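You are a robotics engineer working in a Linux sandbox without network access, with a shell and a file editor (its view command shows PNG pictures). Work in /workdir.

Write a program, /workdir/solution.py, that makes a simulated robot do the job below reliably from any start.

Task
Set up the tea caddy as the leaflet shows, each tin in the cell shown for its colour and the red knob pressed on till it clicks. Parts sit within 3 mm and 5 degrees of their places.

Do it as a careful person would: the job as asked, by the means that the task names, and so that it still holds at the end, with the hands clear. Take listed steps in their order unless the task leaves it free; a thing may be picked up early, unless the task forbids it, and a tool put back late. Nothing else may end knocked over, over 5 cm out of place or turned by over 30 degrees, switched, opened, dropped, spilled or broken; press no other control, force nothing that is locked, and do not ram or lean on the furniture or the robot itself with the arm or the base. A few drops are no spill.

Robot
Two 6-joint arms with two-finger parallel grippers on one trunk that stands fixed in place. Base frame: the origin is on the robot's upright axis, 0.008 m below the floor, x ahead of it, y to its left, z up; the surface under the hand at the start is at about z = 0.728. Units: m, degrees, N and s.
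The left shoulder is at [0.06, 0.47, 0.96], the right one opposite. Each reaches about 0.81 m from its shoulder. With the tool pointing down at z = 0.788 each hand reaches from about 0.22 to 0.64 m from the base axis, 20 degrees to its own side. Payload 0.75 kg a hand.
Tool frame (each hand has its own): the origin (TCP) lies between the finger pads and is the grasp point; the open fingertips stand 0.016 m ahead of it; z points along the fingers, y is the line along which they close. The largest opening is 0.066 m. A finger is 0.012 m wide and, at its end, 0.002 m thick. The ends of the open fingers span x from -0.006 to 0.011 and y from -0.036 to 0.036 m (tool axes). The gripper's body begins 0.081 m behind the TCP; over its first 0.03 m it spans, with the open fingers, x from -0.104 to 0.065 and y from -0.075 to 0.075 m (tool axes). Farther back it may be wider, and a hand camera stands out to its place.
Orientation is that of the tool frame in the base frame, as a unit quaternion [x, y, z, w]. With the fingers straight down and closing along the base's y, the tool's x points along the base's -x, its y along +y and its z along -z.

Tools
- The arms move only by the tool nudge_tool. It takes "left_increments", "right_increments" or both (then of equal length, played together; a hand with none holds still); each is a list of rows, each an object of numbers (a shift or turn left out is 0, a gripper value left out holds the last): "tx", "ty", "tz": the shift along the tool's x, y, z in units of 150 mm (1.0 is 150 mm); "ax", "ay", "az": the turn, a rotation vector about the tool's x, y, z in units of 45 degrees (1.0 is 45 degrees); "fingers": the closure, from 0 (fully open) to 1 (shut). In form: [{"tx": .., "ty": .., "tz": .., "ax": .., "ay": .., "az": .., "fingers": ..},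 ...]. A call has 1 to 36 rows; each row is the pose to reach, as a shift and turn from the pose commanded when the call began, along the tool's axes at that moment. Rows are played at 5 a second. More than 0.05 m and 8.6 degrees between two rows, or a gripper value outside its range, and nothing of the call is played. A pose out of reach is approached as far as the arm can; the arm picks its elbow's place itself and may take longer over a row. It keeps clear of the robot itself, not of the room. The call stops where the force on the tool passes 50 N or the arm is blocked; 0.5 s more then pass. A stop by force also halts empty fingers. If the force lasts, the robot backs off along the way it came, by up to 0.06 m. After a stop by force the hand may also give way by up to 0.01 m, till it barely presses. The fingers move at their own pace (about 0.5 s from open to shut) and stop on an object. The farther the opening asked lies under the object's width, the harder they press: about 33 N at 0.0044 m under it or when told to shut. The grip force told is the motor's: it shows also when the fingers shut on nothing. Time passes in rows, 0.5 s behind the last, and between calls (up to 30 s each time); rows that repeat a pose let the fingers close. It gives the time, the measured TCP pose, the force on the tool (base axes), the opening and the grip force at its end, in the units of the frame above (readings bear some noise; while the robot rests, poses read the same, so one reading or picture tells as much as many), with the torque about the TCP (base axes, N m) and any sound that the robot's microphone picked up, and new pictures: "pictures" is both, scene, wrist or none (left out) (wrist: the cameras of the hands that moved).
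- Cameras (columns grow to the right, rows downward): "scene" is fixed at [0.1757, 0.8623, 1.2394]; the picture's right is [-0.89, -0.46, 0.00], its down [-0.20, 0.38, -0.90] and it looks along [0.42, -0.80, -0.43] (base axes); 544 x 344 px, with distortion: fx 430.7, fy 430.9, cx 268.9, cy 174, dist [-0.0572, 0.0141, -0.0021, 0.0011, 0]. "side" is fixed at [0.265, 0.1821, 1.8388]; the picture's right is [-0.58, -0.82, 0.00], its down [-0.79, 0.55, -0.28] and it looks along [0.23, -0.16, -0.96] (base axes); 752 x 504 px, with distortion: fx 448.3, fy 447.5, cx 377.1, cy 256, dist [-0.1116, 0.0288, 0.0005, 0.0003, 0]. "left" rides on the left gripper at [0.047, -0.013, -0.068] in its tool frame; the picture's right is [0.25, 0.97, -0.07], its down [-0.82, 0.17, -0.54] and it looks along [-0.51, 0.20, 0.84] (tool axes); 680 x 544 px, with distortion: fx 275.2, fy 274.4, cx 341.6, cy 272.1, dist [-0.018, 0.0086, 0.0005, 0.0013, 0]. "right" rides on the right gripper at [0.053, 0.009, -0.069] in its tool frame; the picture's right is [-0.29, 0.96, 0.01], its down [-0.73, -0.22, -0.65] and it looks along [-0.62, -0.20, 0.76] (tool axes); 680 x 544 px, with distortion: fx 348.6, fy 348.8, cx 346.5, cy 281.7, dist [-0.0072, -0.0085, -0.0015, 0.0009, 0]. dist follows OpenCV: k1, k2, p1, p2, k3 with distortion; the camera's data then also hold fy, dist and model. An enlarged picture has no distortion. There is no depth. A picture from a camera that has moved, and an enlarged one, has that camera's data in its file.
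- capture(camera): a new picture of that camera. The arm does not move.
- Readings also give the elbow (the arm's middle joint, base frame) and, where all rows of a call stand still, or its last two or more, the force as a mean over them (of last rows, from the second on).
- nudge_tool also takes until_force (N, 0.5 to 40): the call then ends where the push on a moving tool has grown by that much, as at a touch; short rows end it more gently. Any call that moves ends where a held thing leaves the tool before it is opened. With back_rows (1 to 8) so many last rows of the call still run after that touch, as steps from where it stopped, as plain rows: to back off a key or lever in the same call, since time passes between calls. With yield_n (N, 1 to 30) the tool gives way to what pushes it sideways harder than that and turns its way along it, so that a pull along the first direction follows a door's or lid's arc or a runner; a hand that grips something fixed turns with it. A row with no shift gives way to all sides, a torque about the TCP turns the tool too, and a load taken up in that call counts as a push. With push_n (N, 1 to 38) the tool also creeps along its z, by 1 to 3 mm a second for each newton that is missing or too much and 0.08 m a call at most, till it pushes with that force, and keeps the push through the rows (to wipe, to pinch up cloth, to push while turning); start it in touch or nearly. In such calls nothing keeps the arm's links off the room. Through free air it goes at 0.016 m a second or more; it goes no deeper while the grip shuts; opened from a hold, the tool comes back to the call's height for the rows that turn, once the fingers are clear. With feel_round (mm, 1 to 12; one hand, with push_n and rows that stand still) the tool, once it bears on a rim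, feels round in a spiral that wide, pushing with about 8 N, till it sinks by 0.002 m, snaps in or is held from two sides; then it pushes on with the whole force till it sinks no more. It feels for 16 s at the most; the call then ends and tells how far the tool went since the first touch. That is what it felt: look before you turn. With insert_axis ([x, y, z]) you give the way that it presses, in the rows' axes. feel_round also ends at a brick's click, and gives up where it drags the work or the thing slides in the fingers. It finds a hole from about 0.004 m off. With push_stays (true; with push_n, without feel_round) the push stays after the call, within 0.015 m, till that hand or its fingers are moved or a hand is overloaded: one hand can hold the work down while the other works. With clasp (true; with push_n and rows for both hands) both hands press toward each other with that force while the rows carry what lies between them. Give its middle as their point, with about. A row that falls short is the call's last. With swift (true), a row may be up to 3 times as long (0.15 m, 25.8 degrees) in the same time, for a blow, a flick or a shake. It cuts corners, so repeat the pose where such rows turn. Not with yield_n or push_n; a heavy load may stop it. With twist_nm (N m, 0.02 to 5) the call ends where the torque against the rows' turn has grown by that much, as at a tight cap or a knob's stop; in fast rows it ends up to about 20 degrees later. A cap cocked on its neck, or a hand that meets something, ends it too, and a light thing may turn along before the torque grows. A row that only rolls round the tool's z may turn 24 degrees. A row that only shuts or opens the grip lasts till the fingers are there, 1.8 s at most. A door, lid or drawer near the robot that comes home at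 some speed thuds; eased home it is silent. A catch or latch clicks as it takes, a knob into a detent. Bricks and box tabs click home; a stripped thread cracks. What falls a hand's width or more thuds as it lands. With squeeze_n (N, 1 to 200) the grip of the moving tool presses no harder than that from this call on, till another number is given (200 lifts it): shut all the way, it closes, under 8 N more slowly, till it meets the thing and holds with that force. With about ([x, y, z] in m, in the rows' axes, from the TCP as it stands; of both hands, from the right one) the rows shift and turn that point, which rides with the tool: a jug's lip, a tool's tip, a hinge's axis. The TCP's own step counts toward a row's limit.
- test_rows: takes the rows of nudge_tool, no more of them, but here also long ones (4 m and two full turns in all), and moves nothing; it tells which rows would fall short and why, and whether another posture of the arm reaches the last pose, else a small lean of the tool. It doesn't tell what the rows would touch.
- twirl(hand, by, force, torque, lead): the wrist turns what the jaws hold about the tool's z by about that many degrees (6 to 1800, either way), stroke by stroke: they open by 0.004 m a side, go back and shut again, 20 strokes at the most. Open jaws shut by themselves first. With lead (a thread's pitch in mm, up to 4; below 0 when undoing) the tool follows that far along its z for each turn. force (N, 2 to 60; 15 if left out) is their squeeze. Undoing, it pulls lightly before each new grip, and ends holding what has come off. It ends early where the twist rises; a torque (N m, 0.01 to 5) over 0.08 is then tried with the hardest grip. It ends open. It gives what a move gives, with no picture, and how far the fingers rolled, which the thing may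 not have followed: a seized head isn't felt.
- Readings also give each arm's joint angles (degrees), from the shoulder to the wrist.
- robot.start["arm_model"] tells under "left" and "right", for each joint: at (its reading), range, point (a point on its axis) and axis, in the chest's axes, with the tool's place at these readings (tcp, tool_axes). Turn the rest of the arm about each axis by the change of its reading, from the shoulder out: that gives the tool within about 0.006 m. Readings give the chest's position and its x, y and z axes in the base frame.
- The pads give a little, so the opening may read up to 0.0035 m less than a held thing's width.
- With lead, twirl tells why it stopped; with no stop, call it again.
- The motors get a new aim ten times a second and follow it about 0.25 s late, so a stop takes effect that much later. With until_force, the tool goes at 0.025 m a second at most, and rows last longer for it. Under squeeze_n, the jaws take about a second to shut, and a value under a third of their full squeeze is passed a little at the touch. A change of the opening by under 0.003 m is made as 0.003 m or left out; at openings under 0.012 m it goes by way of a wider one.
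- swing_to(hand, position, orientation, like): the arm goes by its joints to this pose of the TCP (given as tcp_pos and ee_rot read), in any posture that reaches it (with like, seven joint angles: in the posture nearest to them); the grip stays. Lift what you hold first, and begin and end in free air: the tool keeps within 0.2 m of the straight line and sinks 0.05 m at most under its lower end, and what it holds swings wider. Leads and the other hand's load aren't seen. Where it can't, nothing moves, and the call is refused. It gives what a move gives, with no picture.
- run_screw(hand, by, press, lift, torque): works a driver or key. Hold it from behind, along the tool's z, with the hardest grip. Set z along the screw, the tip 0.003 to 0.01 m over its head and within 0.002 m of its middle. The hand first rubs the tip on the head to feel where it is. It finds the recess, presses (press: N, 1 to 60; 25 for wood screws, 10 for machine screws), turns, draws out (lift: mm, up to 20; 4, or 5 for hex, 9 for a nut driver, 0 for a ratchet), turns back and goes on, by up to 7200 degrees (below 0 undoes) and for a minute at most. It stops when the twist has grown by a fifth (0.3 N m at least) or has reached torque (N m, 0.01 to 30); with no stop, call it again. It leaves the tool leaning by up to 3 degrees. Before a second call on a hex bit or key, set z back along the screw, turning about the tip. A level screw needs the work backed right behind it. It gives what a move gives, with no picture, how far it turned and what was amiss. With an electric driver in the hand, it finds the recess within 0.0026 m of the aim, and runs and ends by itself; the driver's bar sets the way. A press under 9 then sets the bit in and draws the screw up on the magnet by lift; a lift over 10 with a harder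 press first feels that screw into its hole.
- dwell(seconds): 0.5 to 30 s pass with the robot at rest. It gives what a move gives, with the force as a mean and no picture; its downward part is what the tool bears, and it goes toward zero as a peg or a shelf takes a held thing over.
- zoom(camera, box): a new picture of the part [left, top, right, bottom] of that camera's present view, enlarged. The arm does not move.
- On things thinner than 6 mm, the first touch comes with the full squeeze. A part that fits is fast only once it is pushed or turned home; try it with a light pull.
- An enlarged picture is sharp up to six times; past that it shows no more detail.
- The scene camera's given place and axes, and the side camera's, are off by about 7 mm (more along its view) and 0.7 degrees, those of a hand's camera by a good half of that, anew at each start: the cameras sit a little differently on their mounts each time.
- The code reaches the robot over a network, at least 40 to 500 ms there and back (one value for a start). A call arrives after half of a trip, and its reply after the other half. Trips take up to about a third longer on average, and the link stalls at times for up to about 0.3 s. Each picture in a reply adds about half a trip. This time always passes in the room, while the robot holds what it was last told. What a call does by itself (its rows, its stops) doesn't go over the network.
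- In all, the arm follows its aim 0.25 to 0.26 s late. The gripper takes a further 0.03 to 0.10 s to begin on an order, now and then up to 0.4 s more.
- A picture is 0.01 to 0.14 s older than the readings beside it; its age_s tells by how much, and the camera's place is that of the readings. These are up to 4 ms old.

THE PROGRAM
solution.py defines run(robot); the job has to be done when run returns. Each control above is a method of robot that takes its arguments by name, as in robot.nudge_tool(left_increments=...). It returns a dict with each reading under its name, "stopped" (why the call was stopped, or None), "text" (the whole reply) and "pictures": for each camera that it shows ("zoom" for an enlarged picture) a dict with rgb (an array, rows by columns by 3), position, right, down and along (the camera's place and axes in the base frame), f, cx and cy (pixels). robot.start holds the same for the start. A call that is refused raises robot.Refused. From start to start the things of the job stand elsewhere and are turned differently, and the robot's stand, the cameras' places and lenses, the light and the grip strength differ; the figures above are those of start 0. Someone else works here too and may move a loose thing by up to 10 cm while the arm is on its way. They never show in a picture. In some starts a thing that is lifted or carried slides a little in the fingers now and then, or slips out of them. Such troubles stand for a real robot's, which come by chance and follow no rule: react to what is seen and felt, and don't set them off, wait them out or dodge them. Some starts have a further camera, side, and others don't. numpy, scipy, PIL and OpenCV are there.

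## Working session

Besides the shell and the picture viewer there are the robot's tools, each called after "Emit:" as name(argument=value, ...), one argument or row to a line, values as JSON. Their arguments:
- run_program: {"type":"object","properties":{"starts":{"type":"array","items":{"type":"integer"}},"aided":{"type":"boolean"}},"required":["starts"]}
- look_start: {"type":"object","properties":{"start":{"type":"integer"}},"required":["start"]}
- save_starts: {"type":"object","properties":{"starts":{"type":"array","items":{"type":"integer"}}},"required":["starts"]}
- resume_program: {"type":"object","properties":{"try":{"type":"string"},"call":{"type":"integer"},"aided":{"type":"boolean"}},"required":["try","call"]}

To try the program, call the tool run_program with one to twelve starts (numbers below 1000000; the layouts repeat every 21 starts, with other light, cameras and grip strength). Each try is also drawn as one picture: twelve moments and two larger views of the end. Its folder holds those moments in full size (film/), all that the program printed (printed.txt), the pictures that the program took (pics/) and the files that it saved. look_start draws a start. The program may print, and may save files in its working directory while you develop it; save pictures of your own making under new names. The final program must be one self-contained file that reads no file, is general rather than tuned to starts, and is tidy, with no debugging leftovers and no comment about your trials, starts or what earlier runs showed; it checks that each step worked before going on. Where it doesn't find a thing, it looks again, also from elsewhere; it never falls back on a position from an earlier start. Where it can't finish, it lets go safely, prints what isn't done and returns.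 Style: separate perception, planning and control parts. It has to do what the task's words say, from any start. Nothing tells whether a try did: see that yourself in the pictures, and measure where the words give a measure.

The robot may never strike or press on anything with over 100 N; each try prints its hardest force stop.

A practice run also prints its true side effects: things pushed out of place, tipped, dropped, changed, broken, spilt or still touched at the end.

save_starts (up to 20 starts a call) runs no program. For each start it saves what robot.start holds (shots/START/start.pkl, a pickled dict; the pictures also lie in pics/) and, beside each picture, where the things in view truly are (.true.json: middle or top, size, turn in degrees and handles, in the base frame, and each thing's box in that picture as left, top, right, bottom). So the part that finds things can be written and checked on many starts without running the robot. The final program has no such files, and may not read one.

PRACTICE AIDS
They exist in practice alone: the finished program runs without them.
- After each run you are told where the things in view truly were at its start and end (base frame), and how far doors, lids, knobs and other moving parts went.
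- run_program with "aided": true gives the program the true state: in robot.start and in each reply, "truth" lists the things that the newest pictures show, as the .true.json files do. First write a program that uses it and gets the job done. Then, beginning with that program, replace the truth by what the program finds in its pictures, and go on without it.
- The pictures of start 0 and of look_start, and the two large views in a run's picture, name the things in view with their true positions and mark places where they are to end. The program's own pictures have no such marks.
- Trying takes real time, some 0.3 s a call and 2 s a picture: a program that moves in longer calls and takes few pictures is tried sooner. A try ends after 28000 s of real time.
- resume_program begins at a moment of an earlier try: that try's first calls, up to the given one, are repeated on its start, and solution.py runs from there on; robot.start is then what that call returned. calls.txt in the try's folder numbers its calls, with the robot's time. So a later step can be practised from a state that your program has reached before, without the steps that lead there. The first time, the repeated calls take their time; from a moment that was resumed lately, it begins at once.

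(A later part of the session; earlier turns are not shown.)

Emit:
run_program(
  starts=[336,337,338,339,340,341,342,343,344,345,346,347],
)

```text
start 336: the program ran to its end; ended at 1390 s after 824 calls; force stops 0; side effects: none; picture: runs/047_start336/film.png
truly, at the start (base frame, m): tea caddy middle [0.593, -0.031, 0.812], turned -86.0 degrees; short divider middle [0.392, 0.352, 0.76], turned -93.0 degrees; short divider middle [0.435, 0.35, 0.76], turned -93.0 degrees; short divider middle [0.477, 0.348, 0.76], turned -93.0 degrees; long divider middle [0.52, 0.346, 0.76], turned -93.0 degrees; tea menu card middle [0.562, 0.344, 0.798], turned -93.0 degrees; assam tea tin middle [0.436, -0.408, 0.774], turned -80.0 degrees; green tea tin middle [0.694, -0.243, 0.774], turned -101.0 degrees; chamomile tea tin middle [0.569, -0.23, 0.774], turned -109.0 degrees; mint tea tin middle [0.544, -0.38, 0.774], turned -92.0 degrees; rooibos tea tin middle [0.514, -0.31, 0.774], turned -72.0 degrees; berry tea tin middle [0.353, -0.251, 0.774], turned -64.0 degrees; jasmine tea tin middle [0.63, -0.431, 0.774], turned -91.0 degrees; chai tea tin middle [0.68, -0.339, 0.774], turned -92.0 degrees; caddy handle middle [0.407, 0.02, 0.754], turned 167.0 degrees; handle knob middle [0.484, -0.215, 0.739], turned -127.0 degrees
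truly, at the end (base frame, m): tea caddy middle [0.274, 0.022, 0.812], turned -90.0 degrees; short divider middle [0.267, -0.048, 0.76], turned 180.0 degrees; short divider middle [0.268, 0.021, 0.76], turned 0.0 degrees; short divider middle [0.268, 0.091, 0.76], turned 0.0 degrees; long divider middle [0.268, 0.021, 0.76], turned 90.0 degrees; tea menu card middle [0.348, 0.021, 0.821], turned -90.0 degrees; assam tea tin middle [0.235, 0.126, 0.782], turned -21.0 degrees; green tea tin middle [0.235, 0.057, 0.782], turned 28.0 degrees; chamomile tea tin middle [0.234, -0.013, 0.782], turned -95.0 degrees; mint tea tin middle [0.234, -0.082, 0.782], turned -152.0 degrees; rooibos tea tin middle [0.303, 0.125, 0.782], turned 93.0 degrees; berry tea tin middle [0.302, 0.056, 0.782], turned -65.0 degrees; jasmine tea tin middle [0.303, -0.014, 0.782], turned -65.0 degrees; chai tea tin middle [0.303, -0.082, 0.782], turned 132.0 degrees; caddy handle middle [0.267, 0.018, 0.871], turned 180.0 degrees; handle knob middle [0.268, 0.191, 0.871], turned 0.0 degrees
Trouble: stopped in row 7 (right hand): the held thing left the tool; the commanded pose is now the measured one.
The caddy is set up, and the knob has clicked.

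start 337: the program ran to its end; ended at 1202 s after 858 calls; force stops 0; side effects: none; picture: runs/047_start337/film.png
truly, at the start (base frame, m): tea caddy middle [0.593, 0.037, 0.805], turned -91.0 degrees; short divider middle [0.523, 0.42, 0.754], turned -117.0 degrees; short divider middle [0.561, 0.4, 0.754], turned -117.0 degrees; short divider middle [0.599, 0.381, 0.754], turned -117.0 degrees; long divider middle [0.637, 0.362, 0.754], turned -117.0 degrees; tea menu card middle [0.674, 0.342, 0.791], turned -117.0 degrees; assam tea tin middle [0.357, -0.154, 0.767], turned -141.0 degrees; green tea tin middle [0.743, -0.331, 0.767], turned -86.0 degrees; chamomile tea tin middle [0.618, -0.352, 0.767], turned -73.0 degrees; mint tea tin middle [0.415, -0.393, 0.767], turned -149.0 degrees; rooibos tea tin middle [0.672, -0.25, 0.767], turned -117.0 degrees; berry tea tin middle [0.578, -0.204, 0.767], turned -79.0 degrees; jasmine tea tin middle [0.587, -0.277, 0.767], turned -167.0 degrees; chai tea tin middle [0.717, -0.165, 0.767], turned -96.0 degrees; caddy handle middle [0.435, 0.049, 0.747], turned 11.0 degrees; handle knob middle [0.492, -0.157, 0.733], turned -127.0 degrees
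truly, at the end (base frame, m): tea caddy middle [0.287, 0.021, 0.805], turned -90.0 degrees; short divider middle [0.28, -0.048, 0.754], turned 0.0 degrees; short divider middle [0.281, 0.021, 0.754], turned 180.0 degrees; short divider middle [0.281, 0.09, 0.754], turned 0.0 degrees; long divider middle [0.281, 0.02, 0.754], turned 90.0 degrees; tea menu card middle [0.362, 0.019, 0.815], turned -90.0 degrees; assam tea tin middle [0.247, 0.125, 0.775], turned -140.0 degrees; green tea tin middle [0.247, 0.055, 0.775], turned -11.0 degrees; chamomile tea tin middle [0.248, -0.013, 0.775], turned -44.0 degrees; mint tea tin middle [0.246, -0.083, 0.775], turned 148.0 degrees; rooibos tea tin middle [0.317, 0.123, 0.775], turned -86.0 degrees; berry tea tin middle [0.316, 0.055, 0.775], turned -109.0 degrees; jasmine tea tin middle [0.316, -0.013, 0.775], turned -152.0 degrees; chai tea tin middle [0.315, -0.083, 0.775], turned 39.0 degrees; caddy handle middle [0.28, 0.017, 0.864], turned 0.0 degrees; handle knob middle [0.281, 0.19, 0.864], turned 0.0 degrees
The caddy is set up, and the knob has clicked.

start 338: the program ran to its end; ended at 1424 s after 799 calls; force stops 0; side effects: none; picture: runs/047_start338/film.png
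truly, at the start (base frame, m): tea caddy middle [0.6, 0.033, 0.803], turned -107.0 degrees; short divider middle [0.471, 0.421, 0.753], turned -105.0 degrees; short divider middle [0.511, 0.411, 0.753], turned -105.0 degrees; short divider middle [0.55, 0.4, 0.753], turned -105.0 degrees; long divider middle [0.589, 0.389, 0.753], turned -105.0 degrees; tea menu card middle [0.628, 0.378, 0.789], turned -105.0 degrees; assam tea tin middle [0.53, -0.171, 0.766], turned -107.0 degrees; green tea tin middle [0.571, -0.383, 0.766], turned -109.0 degrees; chamomile tea tin middle [0.439, -0.347, 0.766], turned -49.0 degrees; mint tea tin middle [0.726, -0.233, 0.766], turned -131.0 degrees; rooibos tea tin middle [0.747, -0.349, 0.766], turned -117.0 degrees; berry tea tin middle [0.631, -0.163, 0.766], turned -63.0 degrees; jasmine tea tin middle [0.437, -0.26, 0.766], turned -119.0 degrees; chai tea tin middle [0.557, -0.261, 0.766], turned -82.0 degrees; caddy handle middle [0.446, 0.045, 0.747], turned 176.0 degrees; handle knob middle [0.414, -0.19, 0.733], turned -103.0 degrees
truly, at the end (base frame, m): tea caddy middle [0.299, 0.021, 0.802], turned -90.0 degrees; short divider middle [0.293, -0.045, 0.753], turned 0.0 degrees; short divider middle [0.293, 0.021, 0.753], turned 180.0 degrees; short divider middle [0.293, 0.087, 0.753], turned 180.0 degrees; long divider middle [0.292, 0.021, 0.753], turned 90.0 degrees; tea menu card middle [0.37, 0.02, 0.812], turned -91.0 degrees; assam tea tin middle [0.26, 0.122, 0.774], turned -77.0 degrees; green tea tin middle [0.26, 0.055, 0.774], turned -79.0 degrees; chamomile tea tin middle [0.26, -0.013, 0.774], turned -19.0 degrees; mint tea tin middle [0.259, -0.077, 0.774], turned 124.0 degrees; rooibos tea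 tin middle [0.326, 0.12, 0.774], turned -87.0 degrees; berry tea tin middle [0.327, 0.054, 0.774], turned -62.0 degrees; jasmine tea tin middle [0.327, -0.012, 0.774], turned -118.0 degrees; chai tea tin middle [0.327, -0.078, 0.774], turned 159.0 degrees; caddy handle middle [0.293, 0.018, 0.859], turned 180.0 degrees; handle knob middle [0.293, 0.183, 0.859], turned 0.0 degrees
Trouble: the knob isn't where it was expected.
The caddy is set up, and the knob has clicked.

start 339: the program ran to its end; ended at 1370 s after 921 calls; force stops 0; side effects: none; picture: runs/047_start339/film.png
truly, at the start (base frame, m): tea caddy middle [0.598, 0.059, 0.79], turned -105.0 degrees; short divider middle [0.495, 0.379, 0.745], turned -82.0 degrees; short divider middle [0.533, 0.378, 0.745], turned -82.0 degrees; short divider middle [0.568, 0.4, 0.745], turned -82.0 degrees; long divider middle [0.607, 0.388, 0.745], turned -82.0 degrees; tea menu card middle [0.644, 0.393, 0.778], turned -82.0 degrees; assam tea tin middle [0.612, -0.118, 0.757], turned -117.0 degrees; green tea tin middle [0.391, -0.284, 0.757], turned -118.0 degrees; chamomile tea tin middle [0.484, -0.338, 0.757], turned -111.0 degrees; mint tea tin middle [0.523, -0.252, 0.757], turned -150.0 degrees; rooibos tea tin middle [0.471, -0.094, 0.757], turned -99.0 degrees; berry tea tin middle [0.613, -0.269, 0.757], turned -126.0 degrees; jasmine tea tin middle [0.637, -0.378, 0.757], turned -136.0 degrees; chai tea tin middle [0.344, -0.161, 0.757], turned -119.0 degrees; caddy handle middle [0.463, 0.111, 0.739], turned -7.0 degrees; handle knob middle [0.434, -0.161, 0.727], turned -106.0 degrees
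truly, at the end (base frame, m): tea caddy middle [0.299, 0.026, 0.79], turned -90.0 degrees; short divider middle [0.294, -0.035, 0.745], turned 0.0 degrees; short divider middle [0.293, 0.026, 0.745], turned 0.0 degrees; short divider middle [0.293, 0.087, 0.745], turned -180.0 degrees; long divider middle [0.294, 0.025, 0.745], turned -90.0 degrees; tea menu card middle [0.366, 0.026, 0.799], turned -90.0 degrees; assam tea tin middle [0.263, 0.116, 0.764], turned -85.0 degrees; green tea tin middle [0.262, 0.057, 0.764], turned -102.0 degrees; chamomile tea tin middle [0.263, -0.005, 0.764], turned -81.0 degrees; mint tea tin middle [0.263, -0.066, 0.764], turned 135.0 degrees; rooibos tea tin middle [0.324, 0.116, 0.764], turned -113.0 degrees; berry tea tin middle [0.323, 0.058, 0.764], turned -110.0 degrees; jasmine tea tin middle [0.324, -0.005, 0.764], turned -171.0 degrees; chai tea tin middle [0.325, -0.065, 0.764], turned -119.0 degrees; caddy handle middle [0.293, 0.022, 0.842], turned 0.0 degrees; handle knob middle [0.292, 0.175, 0.842], turned -180.0 degrees
Trouble: stopped in row 2 (right hand): the held thing left the tool; the commanded pose is now the measured one.
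Trouble: stopped in row 11 (right hand): the held thing left the tool; the commanded pose is now the measured one.
Trouble: stopped in row 6 (right hand): the held thing left the tool; the commanded pose is now the measured one.
The caddy is set up, and the knob has clicked.

start 340: the program ran to its end; ended at 1162 s after 797 calls; force stops 0; side effects: none; picture: runs/047_start340/film.png
truly, at the start (base frame, m): tea caddy middle [0.621, 0.12, 0.812], turned -84.0 degrees; short divider middle [0.427, 0.394, 0.761], turned -72.0 degrees; short divider middle [0.467, 0.406, 0.761], turned -72.0 degrees; short divider middle [0.507, 0.419, 0.761], turned -72.0 degrees; long divider middle [0.547, 0.432, 0.761], turned -72.0 degrees; tea menu card middle [0.587, 0.445, 0.799], turned -72.0 degrees; assam tea tin middle [0.576, -0.214, 0.774], turned -131.0 degrees; green tea tin middle [0.718, -0.123, 0.774], turned -73.0 degrees; chamomile tea tin middle [0.652, -0.341, 0.774], turned -43.0 degrees; mint tea tin middle [0.612, -0.104, 0.774], turned -100.0 degrees; rooibos tea tin middle [0.672, -0.252, 0.774], turned -87.0 degrees; berry tea tin middle [0.494, -0.326, 0.774], turned -74.0 degrees; jasmine tea tin middle [0.423, -0.168, 0.774], turned -101.0 degrees; chai tea tin middle [0.751, -0.238, 0.774], turned -110.0 degrees; caddy handle middle [0.478, 0.102, 0.755], turned -1.0 degrees; handle knob middle [0.366, 0.022, 0.741], turned -112.0 degrees
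truly, at the end (base frame, m): tea caddy middle [0.3, 0.023, 0.812], turned -90.0 degrees; short divider middle [0.294, -0.046, 0.761], turned -180.0 degrees; short divider middle [0.294, 0.022, 0.761], turned 0.0 degrees; short divider middle [0.294, 0.09, 0.761], turned -180.0 degrees; long divider middle [0.294, 0.023, 0.761], turned 90.0 degrees; tea menu card middle [0.374, 0.023, 0.822], turned -90.0 degrees; assam tea tin middle [0.26, 0.125, 0.783], turned -100.0 degrees; green tea tin middle [0.26, 0.057, 0.783], turned -42.0 degrees; chamomile tea tin middle [0.261, -0.011, 0.783], turned 3.0 degrees; mint tea tin middle [0.261, -0.079, 0.783], turned 155.0 degrees; rooibos tea tin middle [0.329, 0.125, 0.783], turned -56.0 degrees; berry tea tin middle [0.329, 0.057, 0.783], turned -59.0 degrees; jasmine tea tin middle [0.329, -0.013, 0.783], turned -115.0 degrees; chai tea tin middle [0.328, -0.079, 0.783], turned 40.0 degrees; caddy handle middle [0.294, 0.019, 0.87], turned 0.0 degrees; handle knob middle [0.294, 0.189, 0.87], turned 0.0 degrees
The caddy is set up, and the knob has clicked.

start 341: the program ran to its end; ended at 1001 s after 591 calls; force stops 0; side effects: none; picture: runs/047_start341/film.png
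truly, at the start (base frame, m): tea caddy middle [0.595, 0.037, 0.805], turned -85.0 degrees; short divider middle [0.476, 0.41, 0.756], turned -97.0 degrees; short divider middle [0.516, 0.405, 0.756], turned -97.0 degrees; short divider middle [0.556, 0.396, 0.756], turned -96.0 degrees; long divider middle [0.596, 0.392, 0.756], turned -98.0 degrees; tea menu card middle [0.636, 0.391, 0.792], turned -97.0 degrees; assam tea tin middle [0.576, -0.336, 0.768], turned -106.0 degrees; green tea tin middle [0.69, -0.16, 0.768], turned -83.0 degrees; chamomile tea tin middle [0.703, -0.346, 0.768], turned -98.0 degrees; mint tea tin middle [0.605, -0.151, 0.768], turned -124.0 degrees; rooibos tea tin middle [0.52, -0.19, 0.768], turned -90.0 degrees; berry tea tin middle [0.47, -0.251, 0.768], turned -32.0 degrees; jasmine tea tin middle [0.385, -0.266, 0.768], turned -161.0 degrees; chai tea tin middle [0.542, -0.263, 0.768], turned -109.0 degrees; caddy handle middle [0.432, 0.097, 0.75], turned -2.0 degrees; handle knob middle [0.397, -0.116, 0.736], turned -109.0 degrees
truly, at the end (base frame, m): tea caddy middle [0.287, 0.025, 0.805], turned -90.0 degrees; short divider middle [0.281, -0.04, 0.756], turned -180.0 degrees; short divider middle [0.281, 0.025, 0.756], turned 0.0 degrees; short divider middle [0.281, 0.09, 0.756], turned 0.0 degrees; long divider middle [0.281, 0.024, 0.756], turned 90.0 degrees; tea menu card middle [0.627, 0.368, 0.79], turned -100.0 degrees; assam tea tin middle [0.576, -0.336, 0.768], turned -106.0 degrees; green tea tin middle [0.69, -0.16, 0.768], turned -83.0 degrees; chamomile tea tin middle [0.703, -0.346, 0.768], turned -98.0 degrees; mint tea tin middle [0.605, -0.151, 0.768], turned -124.0 degrees; rooibos tea tin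 middle [0.52, -0.19, 0.768], turned -90.0 degrees; berry tea tin middle [0.47, -0.251, 0.768], turned -32.0 degrees; jasmine tea tin middle [0.385, -0.266, 0.768], turned -161.0 degrees; chai tea tin middle [0.542, -0.263, 0.768], turned -109.0 degrees; caddy handle middle [0.432, 0.097, 0.75], turned -2.0 degrees; handle knob middle [0.435, -0.38, 0.736], turned -139.0 degrees
Trouble: the rack isn't where it was expected.
Trouble: the rack isn't where it was expected.
Trouble: the rack isn't found.
Trouble: the rack isn't where it was expected.
Trouble: the rack isn't found.
Trouble: the rack isn't found.
Trouble: the rack isn't found.
Trouble: the rack isn't found.
Trouble: the rack isn't found.
Trouble: the rack isn't found.
Stopped because the rack isn't found. Not done: slot in the card, put the rack back, stand the orange tin in its cell, stand the purple tin in its cell, stand the white tin in its cell, stand the black tin in its cell, stand the red tin in its cell, stand the green tin in its cell, stand the yellow tin in its cell, stand the teal tin in its cell, centre the tins, thread the rod, press on the knob, check the tins, take the hands away.

start 342: the program ran to its end; ended at 1228 s after 833 calls; force stops 0; side effects: none; picture: runs/047_start342/film.png
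truly, at the start (base frame, m): tea caddy middle [0.565, -0.02, 0.805], turned -99.0 degrees; short divider middle [0.404, 0.379, 0.759], turned -117.0 degrees; short divider middle [0.439, 0.362, 0.759], turned -117.0 degrees; short divider middle [0.473, 0.344, 0.759], turned -117.0 degrees; long divider middle [0.508, 0.327, 0.759], turned -117.0 degrees; tea menu card middle [0.542, 0.31, 0.793], turned -117.0 degrees; assam tea tin middle [0.347, -0.175, 0.771], turned -133.0 degrees; green tea tin middle [0.63, -0.3, 0.771], turned -49.0 degrees; chamomile tea tin middle [0.712, -0.195, 0.771], turned -31.0 degrees; mint tea tin middle [0.525, -0.331, 0.771], turned -112.0 degrees; rooibos tea tin middle [0.649, -0.236, 0.771], turned -80.0 degrees; berry tea tin middle [0.613, -0.376, 0.771], turned -86.0 degrees; jasmine tea tin middle [0.454, -0.314, 0.771], turned -98.0 degrees; chai tea tin middle [0.724, -0.335, 0.771], turned -79.0 degrees; caddy handle middle [0.432, 0.038, 0.753], turned -7.0 degrees; handle knob middle [0.398, -0.194, 0.74], turned -94.0 degrees
truly, at the end (base frame, m): tea caddy middle [0.289, 0.02, 0.805], turned -90.0 degrees; short divider middle [0.284, -0.043, 0.759], turned 0.0 degrees; short divider middle [0.284, 0.019, 0.759], turned -180.0 degrees; short divider middle [0.283, 0.082, 0.759], turned -179.0 degrees; long divider middle [0.284, 0.019, 0.759], turned 90.0 degrees; tea menu card middle [0.357, 0.019, 0.814], turned -90.0 degrees; assam tea tin middle [0.252, 0.112, 0.778], turned -118.0 degrees; green tea tin middle [0.253, 0.05, 0.778], turned -19.0 degrees; chamomile tea tin middle [0.254, -0.013, 0.778], turned 29.0 degrees; mint tea tin middle [0.254, -0.076, 0.778], turned -172.0 degrees; rooibos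 tea tin middle [0.314, 0.115, 0.778], turned -96.0 degrees; berry tea tin middle [0.315, 0.051, 0.778], turned -71.0 degrees; jasmine tea tin middle [0.316, -0.012, 0.778], turned 97.0 degrees; chai tea tin middle [0.316, -0.074, 0.778], turned -138.0 degrees; caddy handle middle [0.283, 0.016, 0.859], turned -180.0 degrees; handle knob middle [0.282, 0.173, 0.859], turned 0.0 degrees
The caddy is set up, and the knob has clicked.

start 343: the program ran to its end; ended at 1674 s after 991 calls; force stops 0; side effects: none; picture: runs/047_start343/film.png
truly, at the start (base frame, m): tea caddy middle [0.582, 0.062, 0.786], turned -76.0 degrees; short divider middle [0.405, 0.376, 0.741], turned -101.0 degrees; short divider middle [0.441, 0.369, 0.741], turned -101.0 degrees; short divider middle [0.477, 0.358, 0.741], turned -102.0 degrees; long divider middle [0.514, 0.354, 0.741], turned -101.0 degrees; tea menu card middle [0.55, 0.347, 0.774], turned -101.0 degrees; assam tea tin middle [0.546, -0.196, 0.752], turned -123.0 degrees; green tea tin middle [0.58, -0.391, 0.752], turned -59.0 degrees; chamomile tea tin middle [0.682, -0.277, 0.752], turned -85.0 degrees; mint tea tin middle [0.639, -0.408, 0.752], turned -60.0 degrees; rooibos tea tin middle [0.585, -0.303, 0.752], turned -97.0 degrees; berry tea tin middle [0.365, -0.263, 0.752], turned -41.0 degrees; jasmine tea tin middle [0.633, -0.198, 0.752], turned -125.0 degrees; chai tea tin middle [0.493, -0.287, 0.752], turned -93.0 degrees; caddy handle middle [0.405, 0.023, 0.735], turned 176.0 degrees; handle knob middle [0.428, -0.155, 0.723], turned -73.0 degrees
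truly, at the end (base frame, m): tea caddy middle [0.275, 0.02, 0.786], turned -89.0 degrees; short divider middle [0.27, -0.04, 0.741], turned 1.0 degrees; short divider middle [0.269, 0.02, 0.741], turned 1.0 degrees; short divider middle [0.268, 0.08, 0.741], turned -179.0 degrees; long divider middle [0.269, 0.02, 0.741], turned -89.0 degrees; tea menu card middle [0.34, 0.02, 0.794], turned -89.0 degrees; assam tea tin middle [0.238, 0.109, 0.76], turned -32.0 degrees; green tea tin middle [0.239, 0.049, 0.76], turned -28.0 degrees; chamomile tea tin middle [0.242, -0.011, 0.76], turned 169.0 degrees; mint tea tin middle [0.241, -0.071, 0.76], turned -104.0 degrees; rooibos tea tin middle [0.298, 0.111, 0.76], turned -53.0 degrees; berry tea tin middle [0.3, 0.05, 0.76], turned 3.0 degrees; jasmine tea tin middle [0.301, -0.01, 0.76], turned -110.0 degrees; chai tea tin middle [0.301, -0.071, 0.76], turned 147.0 degrees; caddy handle middle [0.269, 0.016, 0.837], turned -179.0 degrees; handle knob middle [0.267, 0.167, 0.837], turned 1.0 degrees
The caddy is set up, and the knob has clicked.

start 344: the program ran to its end; ended at 1370 s after 949 calls; force stops 0; side effects: none; picture: runs/047_start344/film.png
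truly, at the start (base frame, m): tea caddy middle [0.622, 0.097, 0.792], turned -103.0 degrees; short divider middle [0.49, 0.427, 0.742], turned -106.0 degrees; short divider middle [0.53, 0.42, 0.742], turned -106.0 degrees; short divider middle [0.57, 0.409, 0.742], turned -106.0 degrees; long divider middle [0.609, 0.397, 0.742], turned -106.0 degrees; tea menu card middle [0.648, 0.386, 0.779], turned -106.0 degrees; assam tea tin middle [0.635, -0.176, 0.755], turned -114.0 degrees; green tea tin middle [0.561, -0.371, 0.755], turned -126.0 degrees; chamomile tea tin middle [0.431, -0.365, 0.755], turned -81.0 degrees; mint tea tin middle [0.433, -0.249, 0.755], turned -101.0 degrees; rooibos tea tin middle [0.725, -0.152, 0.755], turned -72.0 degrees; berry tea tin middle [0.737, -0.247, 0.755], turned -76.0 degrees; jasmine tea tin middle [0.549, -0.249, 0.755], turned -123.0 degrees; chai tea tin middle [0.624, -0.247, 0.755], turned -89.0 degrees; caddy handle middle [0.468, 0.136, 0.736], turned 177.0 degrees; handle knob middle [0.57, -0.154, 0.722], turned -85.0 degrees
truly, at the end (base frame, m): tea caddy middle [0.305, 0.025, 0.792], turned -91.0 degrees; short divider middle [0.298, -0.042, 0.742], turned -1.0 degrees; short divider middle [0.3, 0.025, 0.742], turned 179.0 degrees; short divider middle [0.3, 0.091, 0.742], turned 179.0 degrees; long divider middle [0.3, 0.024, 0.742], turned -91.0 degrees; tea menu card middle [0.377, 0.024, 0.801], turned -91.0 degrees; assam tea tin middle [0.268, 0.126, 0.763], turned -98.0 degrees; green tea tin middle [0.267, 0.058, 0.763], turned -127.0 degrees; chamomile tea tin middle [0.267, -0.009, 0.763], turned -150.0 degrees; mint tea tin middle [0.266, -0.075, 0.763], turned -176.0 degrees; rooibos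 tea tin middle [0.334, 0.124, 0.763], turned -102.0 degrees; berry tea tin middle [0.332, 0.056, 0.763], turned -61.0 degrees; jasmine tea tin middle [0.333, -0.009, 0.763], turned -108.0 degrees; chai tea tin middle [0.331, -0.076, 0.763], turned 108.0 degrees; caddy handle middle [0.298, 0.021, 0.849], turned 179.0 degrees; handle knob middle [0.3, 0.188, 0.849], turned -1.0 degrees
Trouble: stopped in row 18 (right hand): the held thing left the tool; the commanded pose is now the measured one.
Trouble: stopped in row 6 (right hand): the held thing left the tool; the commanded pose is now the measured one.
Trouble: the green tin isn't where it was expected.
Trouble: stopped in row 10 (right hand): the held thing left the tool; the commanded pose is now the measured one.
The caddy is set up, and the knob has clicked.

start 345: the program ran to its end; ended at 1573 s after 869 calls; force stops 0; side effects: none; picture: runs/047_start345/film.png
truly, at the start (base frame, m): tea caddy middle [0.579, -0.058, 0.797], turned -88.0 degrees; short divider middle [0.513, 0.28, 0.746], turned -74.0 degrees; short divider middle [0.554, 0.291, 0.746], turned -74.0 degrees; short divider middle [0.594, 0.303, 0.746], turned -74.0 degrees; long divider middle [0.634, 0.315, 0.746], turned -74.0 degrees; tea menu card middle [0.675, 0.326, 0.783], turned -74.0 degrees; assam tea tin middle [0.403, -0.461, 0.759], turned -131.0 degrees; green tea tin middle [0.663, -0.379, 0.759], turned -148.0 degrees; chamomile tea tin middle [0.36, -0.304, 0.759], turned -60.0 degrees; mint tea tin middle [0.569, -0.262, 0.759], turned -103.0 degrees; rooibos tea tin middle [0.444, -0.201, 0.759], turned -94.0 degrees; berry tea tin middle [0.487, -0.465, 0.759], turned -81.0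 degrees; jasmine tea tin middle [0.72, -0.225, 0.759], turned -110.0 degrees; chai tea tin middle [0.52, -0.361, 0.759], turned -109.0 degrees; caddy handle middle [0.418, 0.016, 0.739], turned -169.0 degrees; handle knob middle [0.434, -0.285, 0.725], turned -94.0 degrees
truly, at the end (base frame, m): tea caddy middle [0.277, 0.019, 0.797], turned -90.0 degrees; short divider middle [0.27, -0.049, 0.746], turned 179.0 degrees; short divider middle [0.271, 0.019, 0.746], turned -1.0 degrees; short divider middle [0.272, 0.088, 0.746], turned 179.0 degrees; long divider middle [0.271, 0.02, 0.746], turned -91.0 degrees; tea menu card middle [0.35, 0.02, 0.806], turned -91.0 degrees; assam tea tin middle [0.239, 0.123, 0.767], turned 14.0 degrees; green tea tin middle [0.236, 0.054, 0.767], turned -28.0 degrees; chamomile tea tin middle [0.237, -0.014, 0.767], turned -45.0 degrees; mint tea tin middle [0.236, -0.082, 0.767], turned -163.0 degrees; rooibos tea tin middle [0.307, 0.123, 0.767], turned -49.0 degrees; berry tea tin middle [0.306, 0.054, 0.767], turned -51.0 degrees; jasmine tea tin middle [0.306, -0.015, 0.767], turned -109.0 degrees; chai tea tin middle [0.305, -0.084, 0.767], turned 146.0 degrees; caddy handle middle [0.27, 0.016, 0.855], turned 179.0 degrees; handle knob middle [0.272, 0.187, 0.855], turned 179.0 degrees
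Trouble: stopped in row 4 (left hand): the held thing left the tool; the commanded pose is now the measured one.
Trouble: the red tin isn't where it was expected.
The caddy is set up, and the knob has clicked.

start 346: the program ran to its end; ended at 1363 s after 823 calls; force stops 0; side effects: none; picture: runs/047_start346/film.png
truly, at the start (base frame, m): tea caddy middle [0.558, 0.011, 0.8], turned -119.0 degrees; short divider middle [0.395, 0.334, 0.752], turned -83.0 degrees; short divider middle [0.434, 0.339, 0.752], turned -83.0 degrees; short divider middle [0.472, 0.344, 0.752], turned -83.0 degrees; long divider middle [0.511, 0.349, 0.752], turned -83.0 degrees; tea menu card middle [0.55, 0.354, 0.787], turned -83.0 degrees; assam tea tin middle [0.67, -0.401, 0.765], turned -102.0 degrees; green tea tin middle [0.499, -0.416, 0.765], turned -111.0 degrees; chamomile tea tin middle [0.514, -0.206, 0.765], turned -66.0 degrees; mint tea tin middle [0.392, -0.436, 0.765], turned -91.0 degrees; rooibos tea tin middle [0.341, -0.201, 0.765], turned -129.0 degrees; berry tea tin middle [0.509, -0.309, 0.765], turned -57.0 degrees; jasmine tea tin middle [0.656, -0.235, 0.765], turned -112.0 degrees; chai tea tin middle [0.601, -0.322, 0.765], turned -68.0 degrees; caddy handle middle [0.412, 0.067, 0.746], turned 164.0 degrees; handle knob middle [0.423, -0.188, 0.733], turned -114.0 degrees
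truly, at the end (base frame, m): tea caddy middle [0.277, 0.023, 0.8], turned -90.0 degrees; short divider middle [0.271, -0.041, 0.752], turned -180.0 degrees; short divider middle [0.271, 0.022, 0.752], turned 0.0 degrees; short divider middle [0.271, 0.086, 0.752], turned -180.0 degrees; long divider middle [0.271, 0.022, 0.752], turned -90.0 degrees; tea menu card middle [0.345, 0.023, 0.808], turned -90.0 degrees; assam tea tin middle [0.239, 0.116, 0.772], turned -41.0 degrees; green tea tin middle [0.239, 0.053, 0.772], turned -62.0 degrees; chamomile tea tin middle [0.241, -0.009, 0.772], turned -50.0 degrees; mint tea tin middle [0.24, -0.073, 0.772], turned -136.0 degrees; rooibos tea tin middle [0.302, 0.117, 0.772], turned -101.0 degrees; berry tea tin middle [0.303, 0.054, 0.772], turned -42.0 degrees; jasmine tea tin middle [0.303, -0.008, 0.772], turned -81.0 degrees; chai tea tin middle [0.303, -0.072, 0.772], turned -172.0 degrees; caddy handle middle [0.27, 0.019, 0.854], turned -180.0 degrees; handle knob middle [0.27, 0.178, 0.854], turned -180.0 degrees
Trouble: something is in the left hand's way.
Trouble: stopped in row 8 (right hand): the held thing left the tool; the commanded pose is now the measured one.
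The caddy is set up, and the knob has clicked.

start 347: the program ran to its end; ended at 1177 s after 783 calls; force stops 0; side effects: none; picture: runs/047_start347/film.png
truly, at the start (base frame, m): tea caddy middle [0.617, 0.07, 0.802], turned -84.0 degrees; short divider middle [0.451, 0.394, 0.751], turned -63.0 degrees; short divider middle [0.489, 0.413, 0.751], turned -63.0 degrees; short divider middle [0.526, 0.432, 0.751], turned -63.0 degrees; long divider middle [0.564, 0.452, 0.751], turned -63.0 degrees; tea menu card middle [0.601, 0.471, 0.788], turned -63.0 degrees; assam tea tin middle [0.447, -0.298, 0.764], turned -131.0 degrees; green tea tin middle [0.653, -0.339, 0.764], turned -111.0 degrees; chamomile tea tin middle [0.753, -0.227, 0.764], turned -58.0 degrees; mint tea tin middle [0.379, -0.19, 0.764], turned -98.0 degrees; rooibos tea tin middle [0.584, -0.221, 0.764], turned -52.0 degrees; berry tea tin middle [0.693, -0.133, 0.764], turned -88.0 degrees; jasmine tea tin middle [0.662, -0.246, 0.764], turned -100.0 degrees; chai tea tin middle [0.544, -0.128, 0.764], turned -79.0 degrees; caddy handle middle [0.43, 0.053, 0.744], turned -159.0 degrees; handle knob middle [0.464, -0.196, 0.73], turned -116.0 degrees
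truly, at the end (base frame, m): tea caddy middle [0.281, -0.004, 0.802], turned -91.0 degrees; short divider middle [0.273, -0.073, 0.751], turned 179.0 degrees; short divider middle [0.274, -0.004, 0.751], turned -2.0 degrees; short divider middle [0.276, 0.065, 0.751], turned 179.0 degrees; long divider middle [0.274, -0.004, 0.751], turned 89.0 degrees; tea menu card middle [0.355, -0.005, 0.812], turned -91.0 degrees; assam tea tin middle [0.243, 0.1, 0.772], turned 49.0 degrees; green tea tin middle [0.24, 0.031, 0.772], turned -96.0 degrees; chamomile tea tin middle [0.24, -0.038, 0.772], turned -14.0 degrees; mint tea tin middle [0.238, -0.106, 0.772], turned 142.0 degrees; rooibos tea tin middle [0.312, 0.098, 0.772], turned -22.0 degrees; berry tea tin middle [0.31, 0.031, 0.772], turned -88.0 degrees; jasmine tea tin middle [0.309, -0.038, 0.772], turned -72.0 degrees; chai tea tin middle [0.307, -0.108, 0.772], turned 160.0 degrees; caddy handle middle [0.274, -0.008, 0.861], turned 178.0 degrees; handle knob middle [0.278, 0.164, 0.861], turned -2.0 degrees
Trouble: the caddy isn't where it was expected.
The caddy is set up, and the knob has clicked.
```

View /workdir/runs/047_start341/film.png

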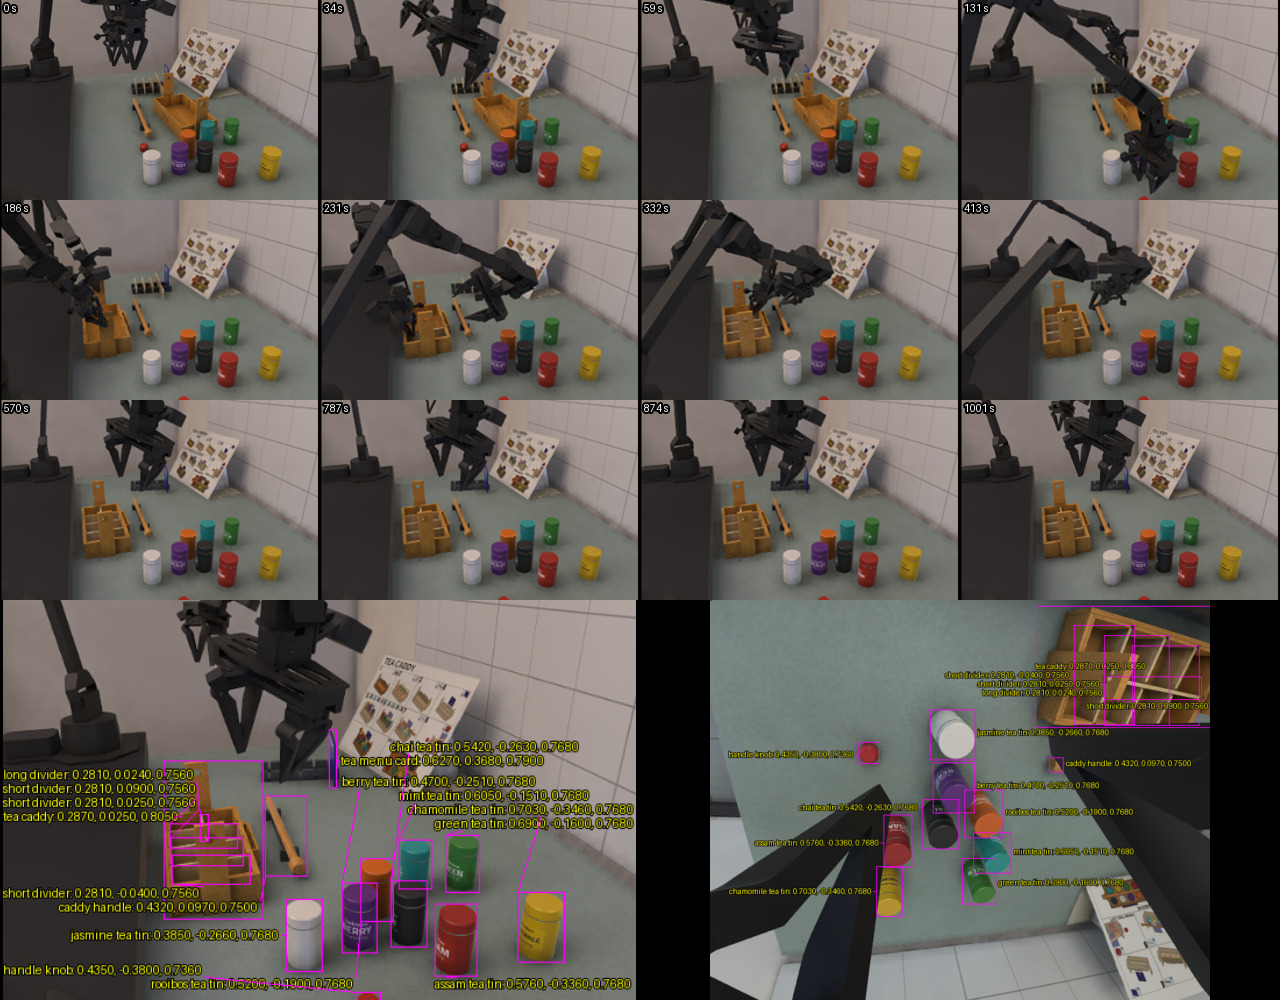

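```bash
cd /workdir; ls runs/047_start341; ls runs/047_start341/pics | wc -l; ls runs/047_start341/film; grep -n "" runs/047_start341/calls.txt | sed -n '250,330p' | cut -c1-110
```

```text
calls.txt
film
film.png
pics
printed.txt
solution.py
456
00_0s.png
01_34s.png
02_59s.png
03_131s.png
04_186s.png
05_231s.png
06_332s.png
07_413s.png
08_570s.png
09_787s.png
10_874s.png
11_1001s.png
250:250 391.1 s nudge_tool
251:251 392.6 s nudge_tool
252:252 394.0 s nudge_tool
253:253 395.3 s nudge_tool
254:254 396.4 s nudge_tool
255:255 396.5 s capture
256:256 396.8 s capture
257:257 397.1 s zoom
258:258 398.7 s nudge_tool
259:259 399.6 s swing_to
260:260 401.7 s nudge_tool
261:261 401.9 s capture
262:262 402.1 s capture
263:263 406.5 s nudge_tool
264:264 412.9 s nudge_tool
265:265 413.1 s capture
266:266 417.7 s nudge_tool
267:267 420.9 s nudge_tool
268:268 421.1 s capture
269:269 423.7 s nudge_tool
270:270 423.9 s capture
271:271 430.4 s nudge_tool
272:272 430.5 s capture
273:273 436.9 s nudge_tool
274:274 439.1 s nudge_tool
275:275 444.5 s nudge_tool
276:276 444.6 s capture
277:277 447.0 s nudge_tool
278:278 447.2 s capture
279:279 450.2 s nudge_tool
280:280 450.3 s capture
281:281 453.6 s swing_to
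282:282 454.5 s swing_to
283:283 458.8 s nudge_tool
284:284 459.9 s nudge_tool
285:285 461.8 s nudge_tool
286:286 462.0 s capture
287:287 464.9 s nudge_tool
288:288 465.1 s capture
289:289 470.3 s nudge_tool
290:290 470.5 s capture
291:291 473.5 s nudge_tool
292:292 473.6 s capture
293:293 475.8 s nudge_tool
294:294 476.0 s capture
295:295 479.5 s nudge_tool
296:296 479.7 s capture
297:297 481.9 s nudge_tool
298:298 482.1 s capture
299:299 484.9 s nudge_tool
300:300 485.1 s capture
301:301 487.2 s nudge_tool
302:302 487.4 s capture
303:303 489.8 s nudge_tool
304:304 491.7 s nudge_tool
305:305 491.9 s capture
306:306 495.0 s nudge_tool
307:307 495.2 s capture
308:308 500.2 s nudge_tool
309:309 500.4 s capture
310:310 503.4 s nudge_tool
311:311 503.5 s capture
312:312 505.7 s nudge_tool
313:313 505.9 s capture
314:314 509.3 s nudge_tool
315:315 509.4 s capture
316:316 511.6 s nudge_tool
317:317 511.8 s capture
318:318 514.6 s nudge_tool
319:319 514.7 s capture
320:320 516.9 s nudge_tool
321:321 517.1 s capture
322:322 519.5 s nudge_tool
323:323 525.4 s nudge_tool
324:324 527.5 s nudge_tool
325:325 527.7 s capture
326:326 530.3 s nudge_tool
327:327 530.4 s capture
328:328 533.7 s nudge_tool
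329:329 533.8 s capture
330:330 537.7 s nudge_tool
```

```bash
cd /workdir && ls runs/047_start341/pics | grep -v json | sed -n '85,135p' | tr '\n' ' '; cat mont.py; cat runs/047_start341/pics/$(ls runs/047_start341/pics | grep left.json | sed -n 50p); awk '{if($4=="capture"||$4=="zoom")n++; if($1==261||$1==265)print $1,n}' runs/047_start341/calls.txt
```

```text
290_left.png 291_right.png 292_zoom.png 296_left.png 297_right.png 301_left.png 304_left.png 306_left.png 308_left.png 313_left.png 315_left.png 317_left.png 324_left.png 326_left.png 328_left.png 330_left.png 332_left.png 334_left.png 336_left.png 339_left.png 341_left.png 344_right.png 346_right.png 348_right.png 350_right.png 352_right.png 354_right.png 357_right.png 359_right.png 361_right.png 365_left.png 367_left.png 369_left.png 374_left.png 376_left.png 378_left.png 384_left.png 387_left.png 389_left.png 391_left.png 393_left.png 395_left.png 397_left.png 399_left.png 401_left.png 404_right.png 407_right.png 409_right.png 411_right.png 413_right.png 415_right.png import sys, cv2, numpy as np
def mont(ims, cols, out, w=None):
    ims=[cv2.imread(i) if isinstance(i,str) else i for i in ims]
    if w: ims=[cv2.resize(i,(w,int(i.shape[0]*w/i.shape[1])),interpolation=cv2.INTER_AREA if w<i.shape[1] else cv2.INTER_CUBIC) for i in ims]
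    H=max(i.shape[0] for i in ims); W=max(i.shape[1] for i in ims)
    rows=(len(ims)+cols-1)//cols
    M=np.zeros((rows*H,cols*W,3),np.uint8)
    for k,i in enumerate(ims):
        M[k//cols*H:k//cols*H+i.shape[0],k%cols*W:k%cols*W+i.shape[1]]=i
    cv2.imwrite(out,M)
if __name__=='__main__':
    mont(sys.argv[4:],int(sys.argv[2]),sys.argv[1],int(sys.argv[3]) or None)
{"position": [0.3101, 0.0813, 1.0751], "right": [-0.2779, 0.7712, -0.5729], "down": [0.5226, 0.6217, 0.5834], "along": [0.806, -0.1373, -0.5758], "f": 327.2, "cx": 336.2, "cy": 267.4, "fy": 327.2, "dist": [-0.0556, 0.0193, -0.0003, 0.0024, 0], "model": "radial", "age_s": 0.028}261 84
265 86
```

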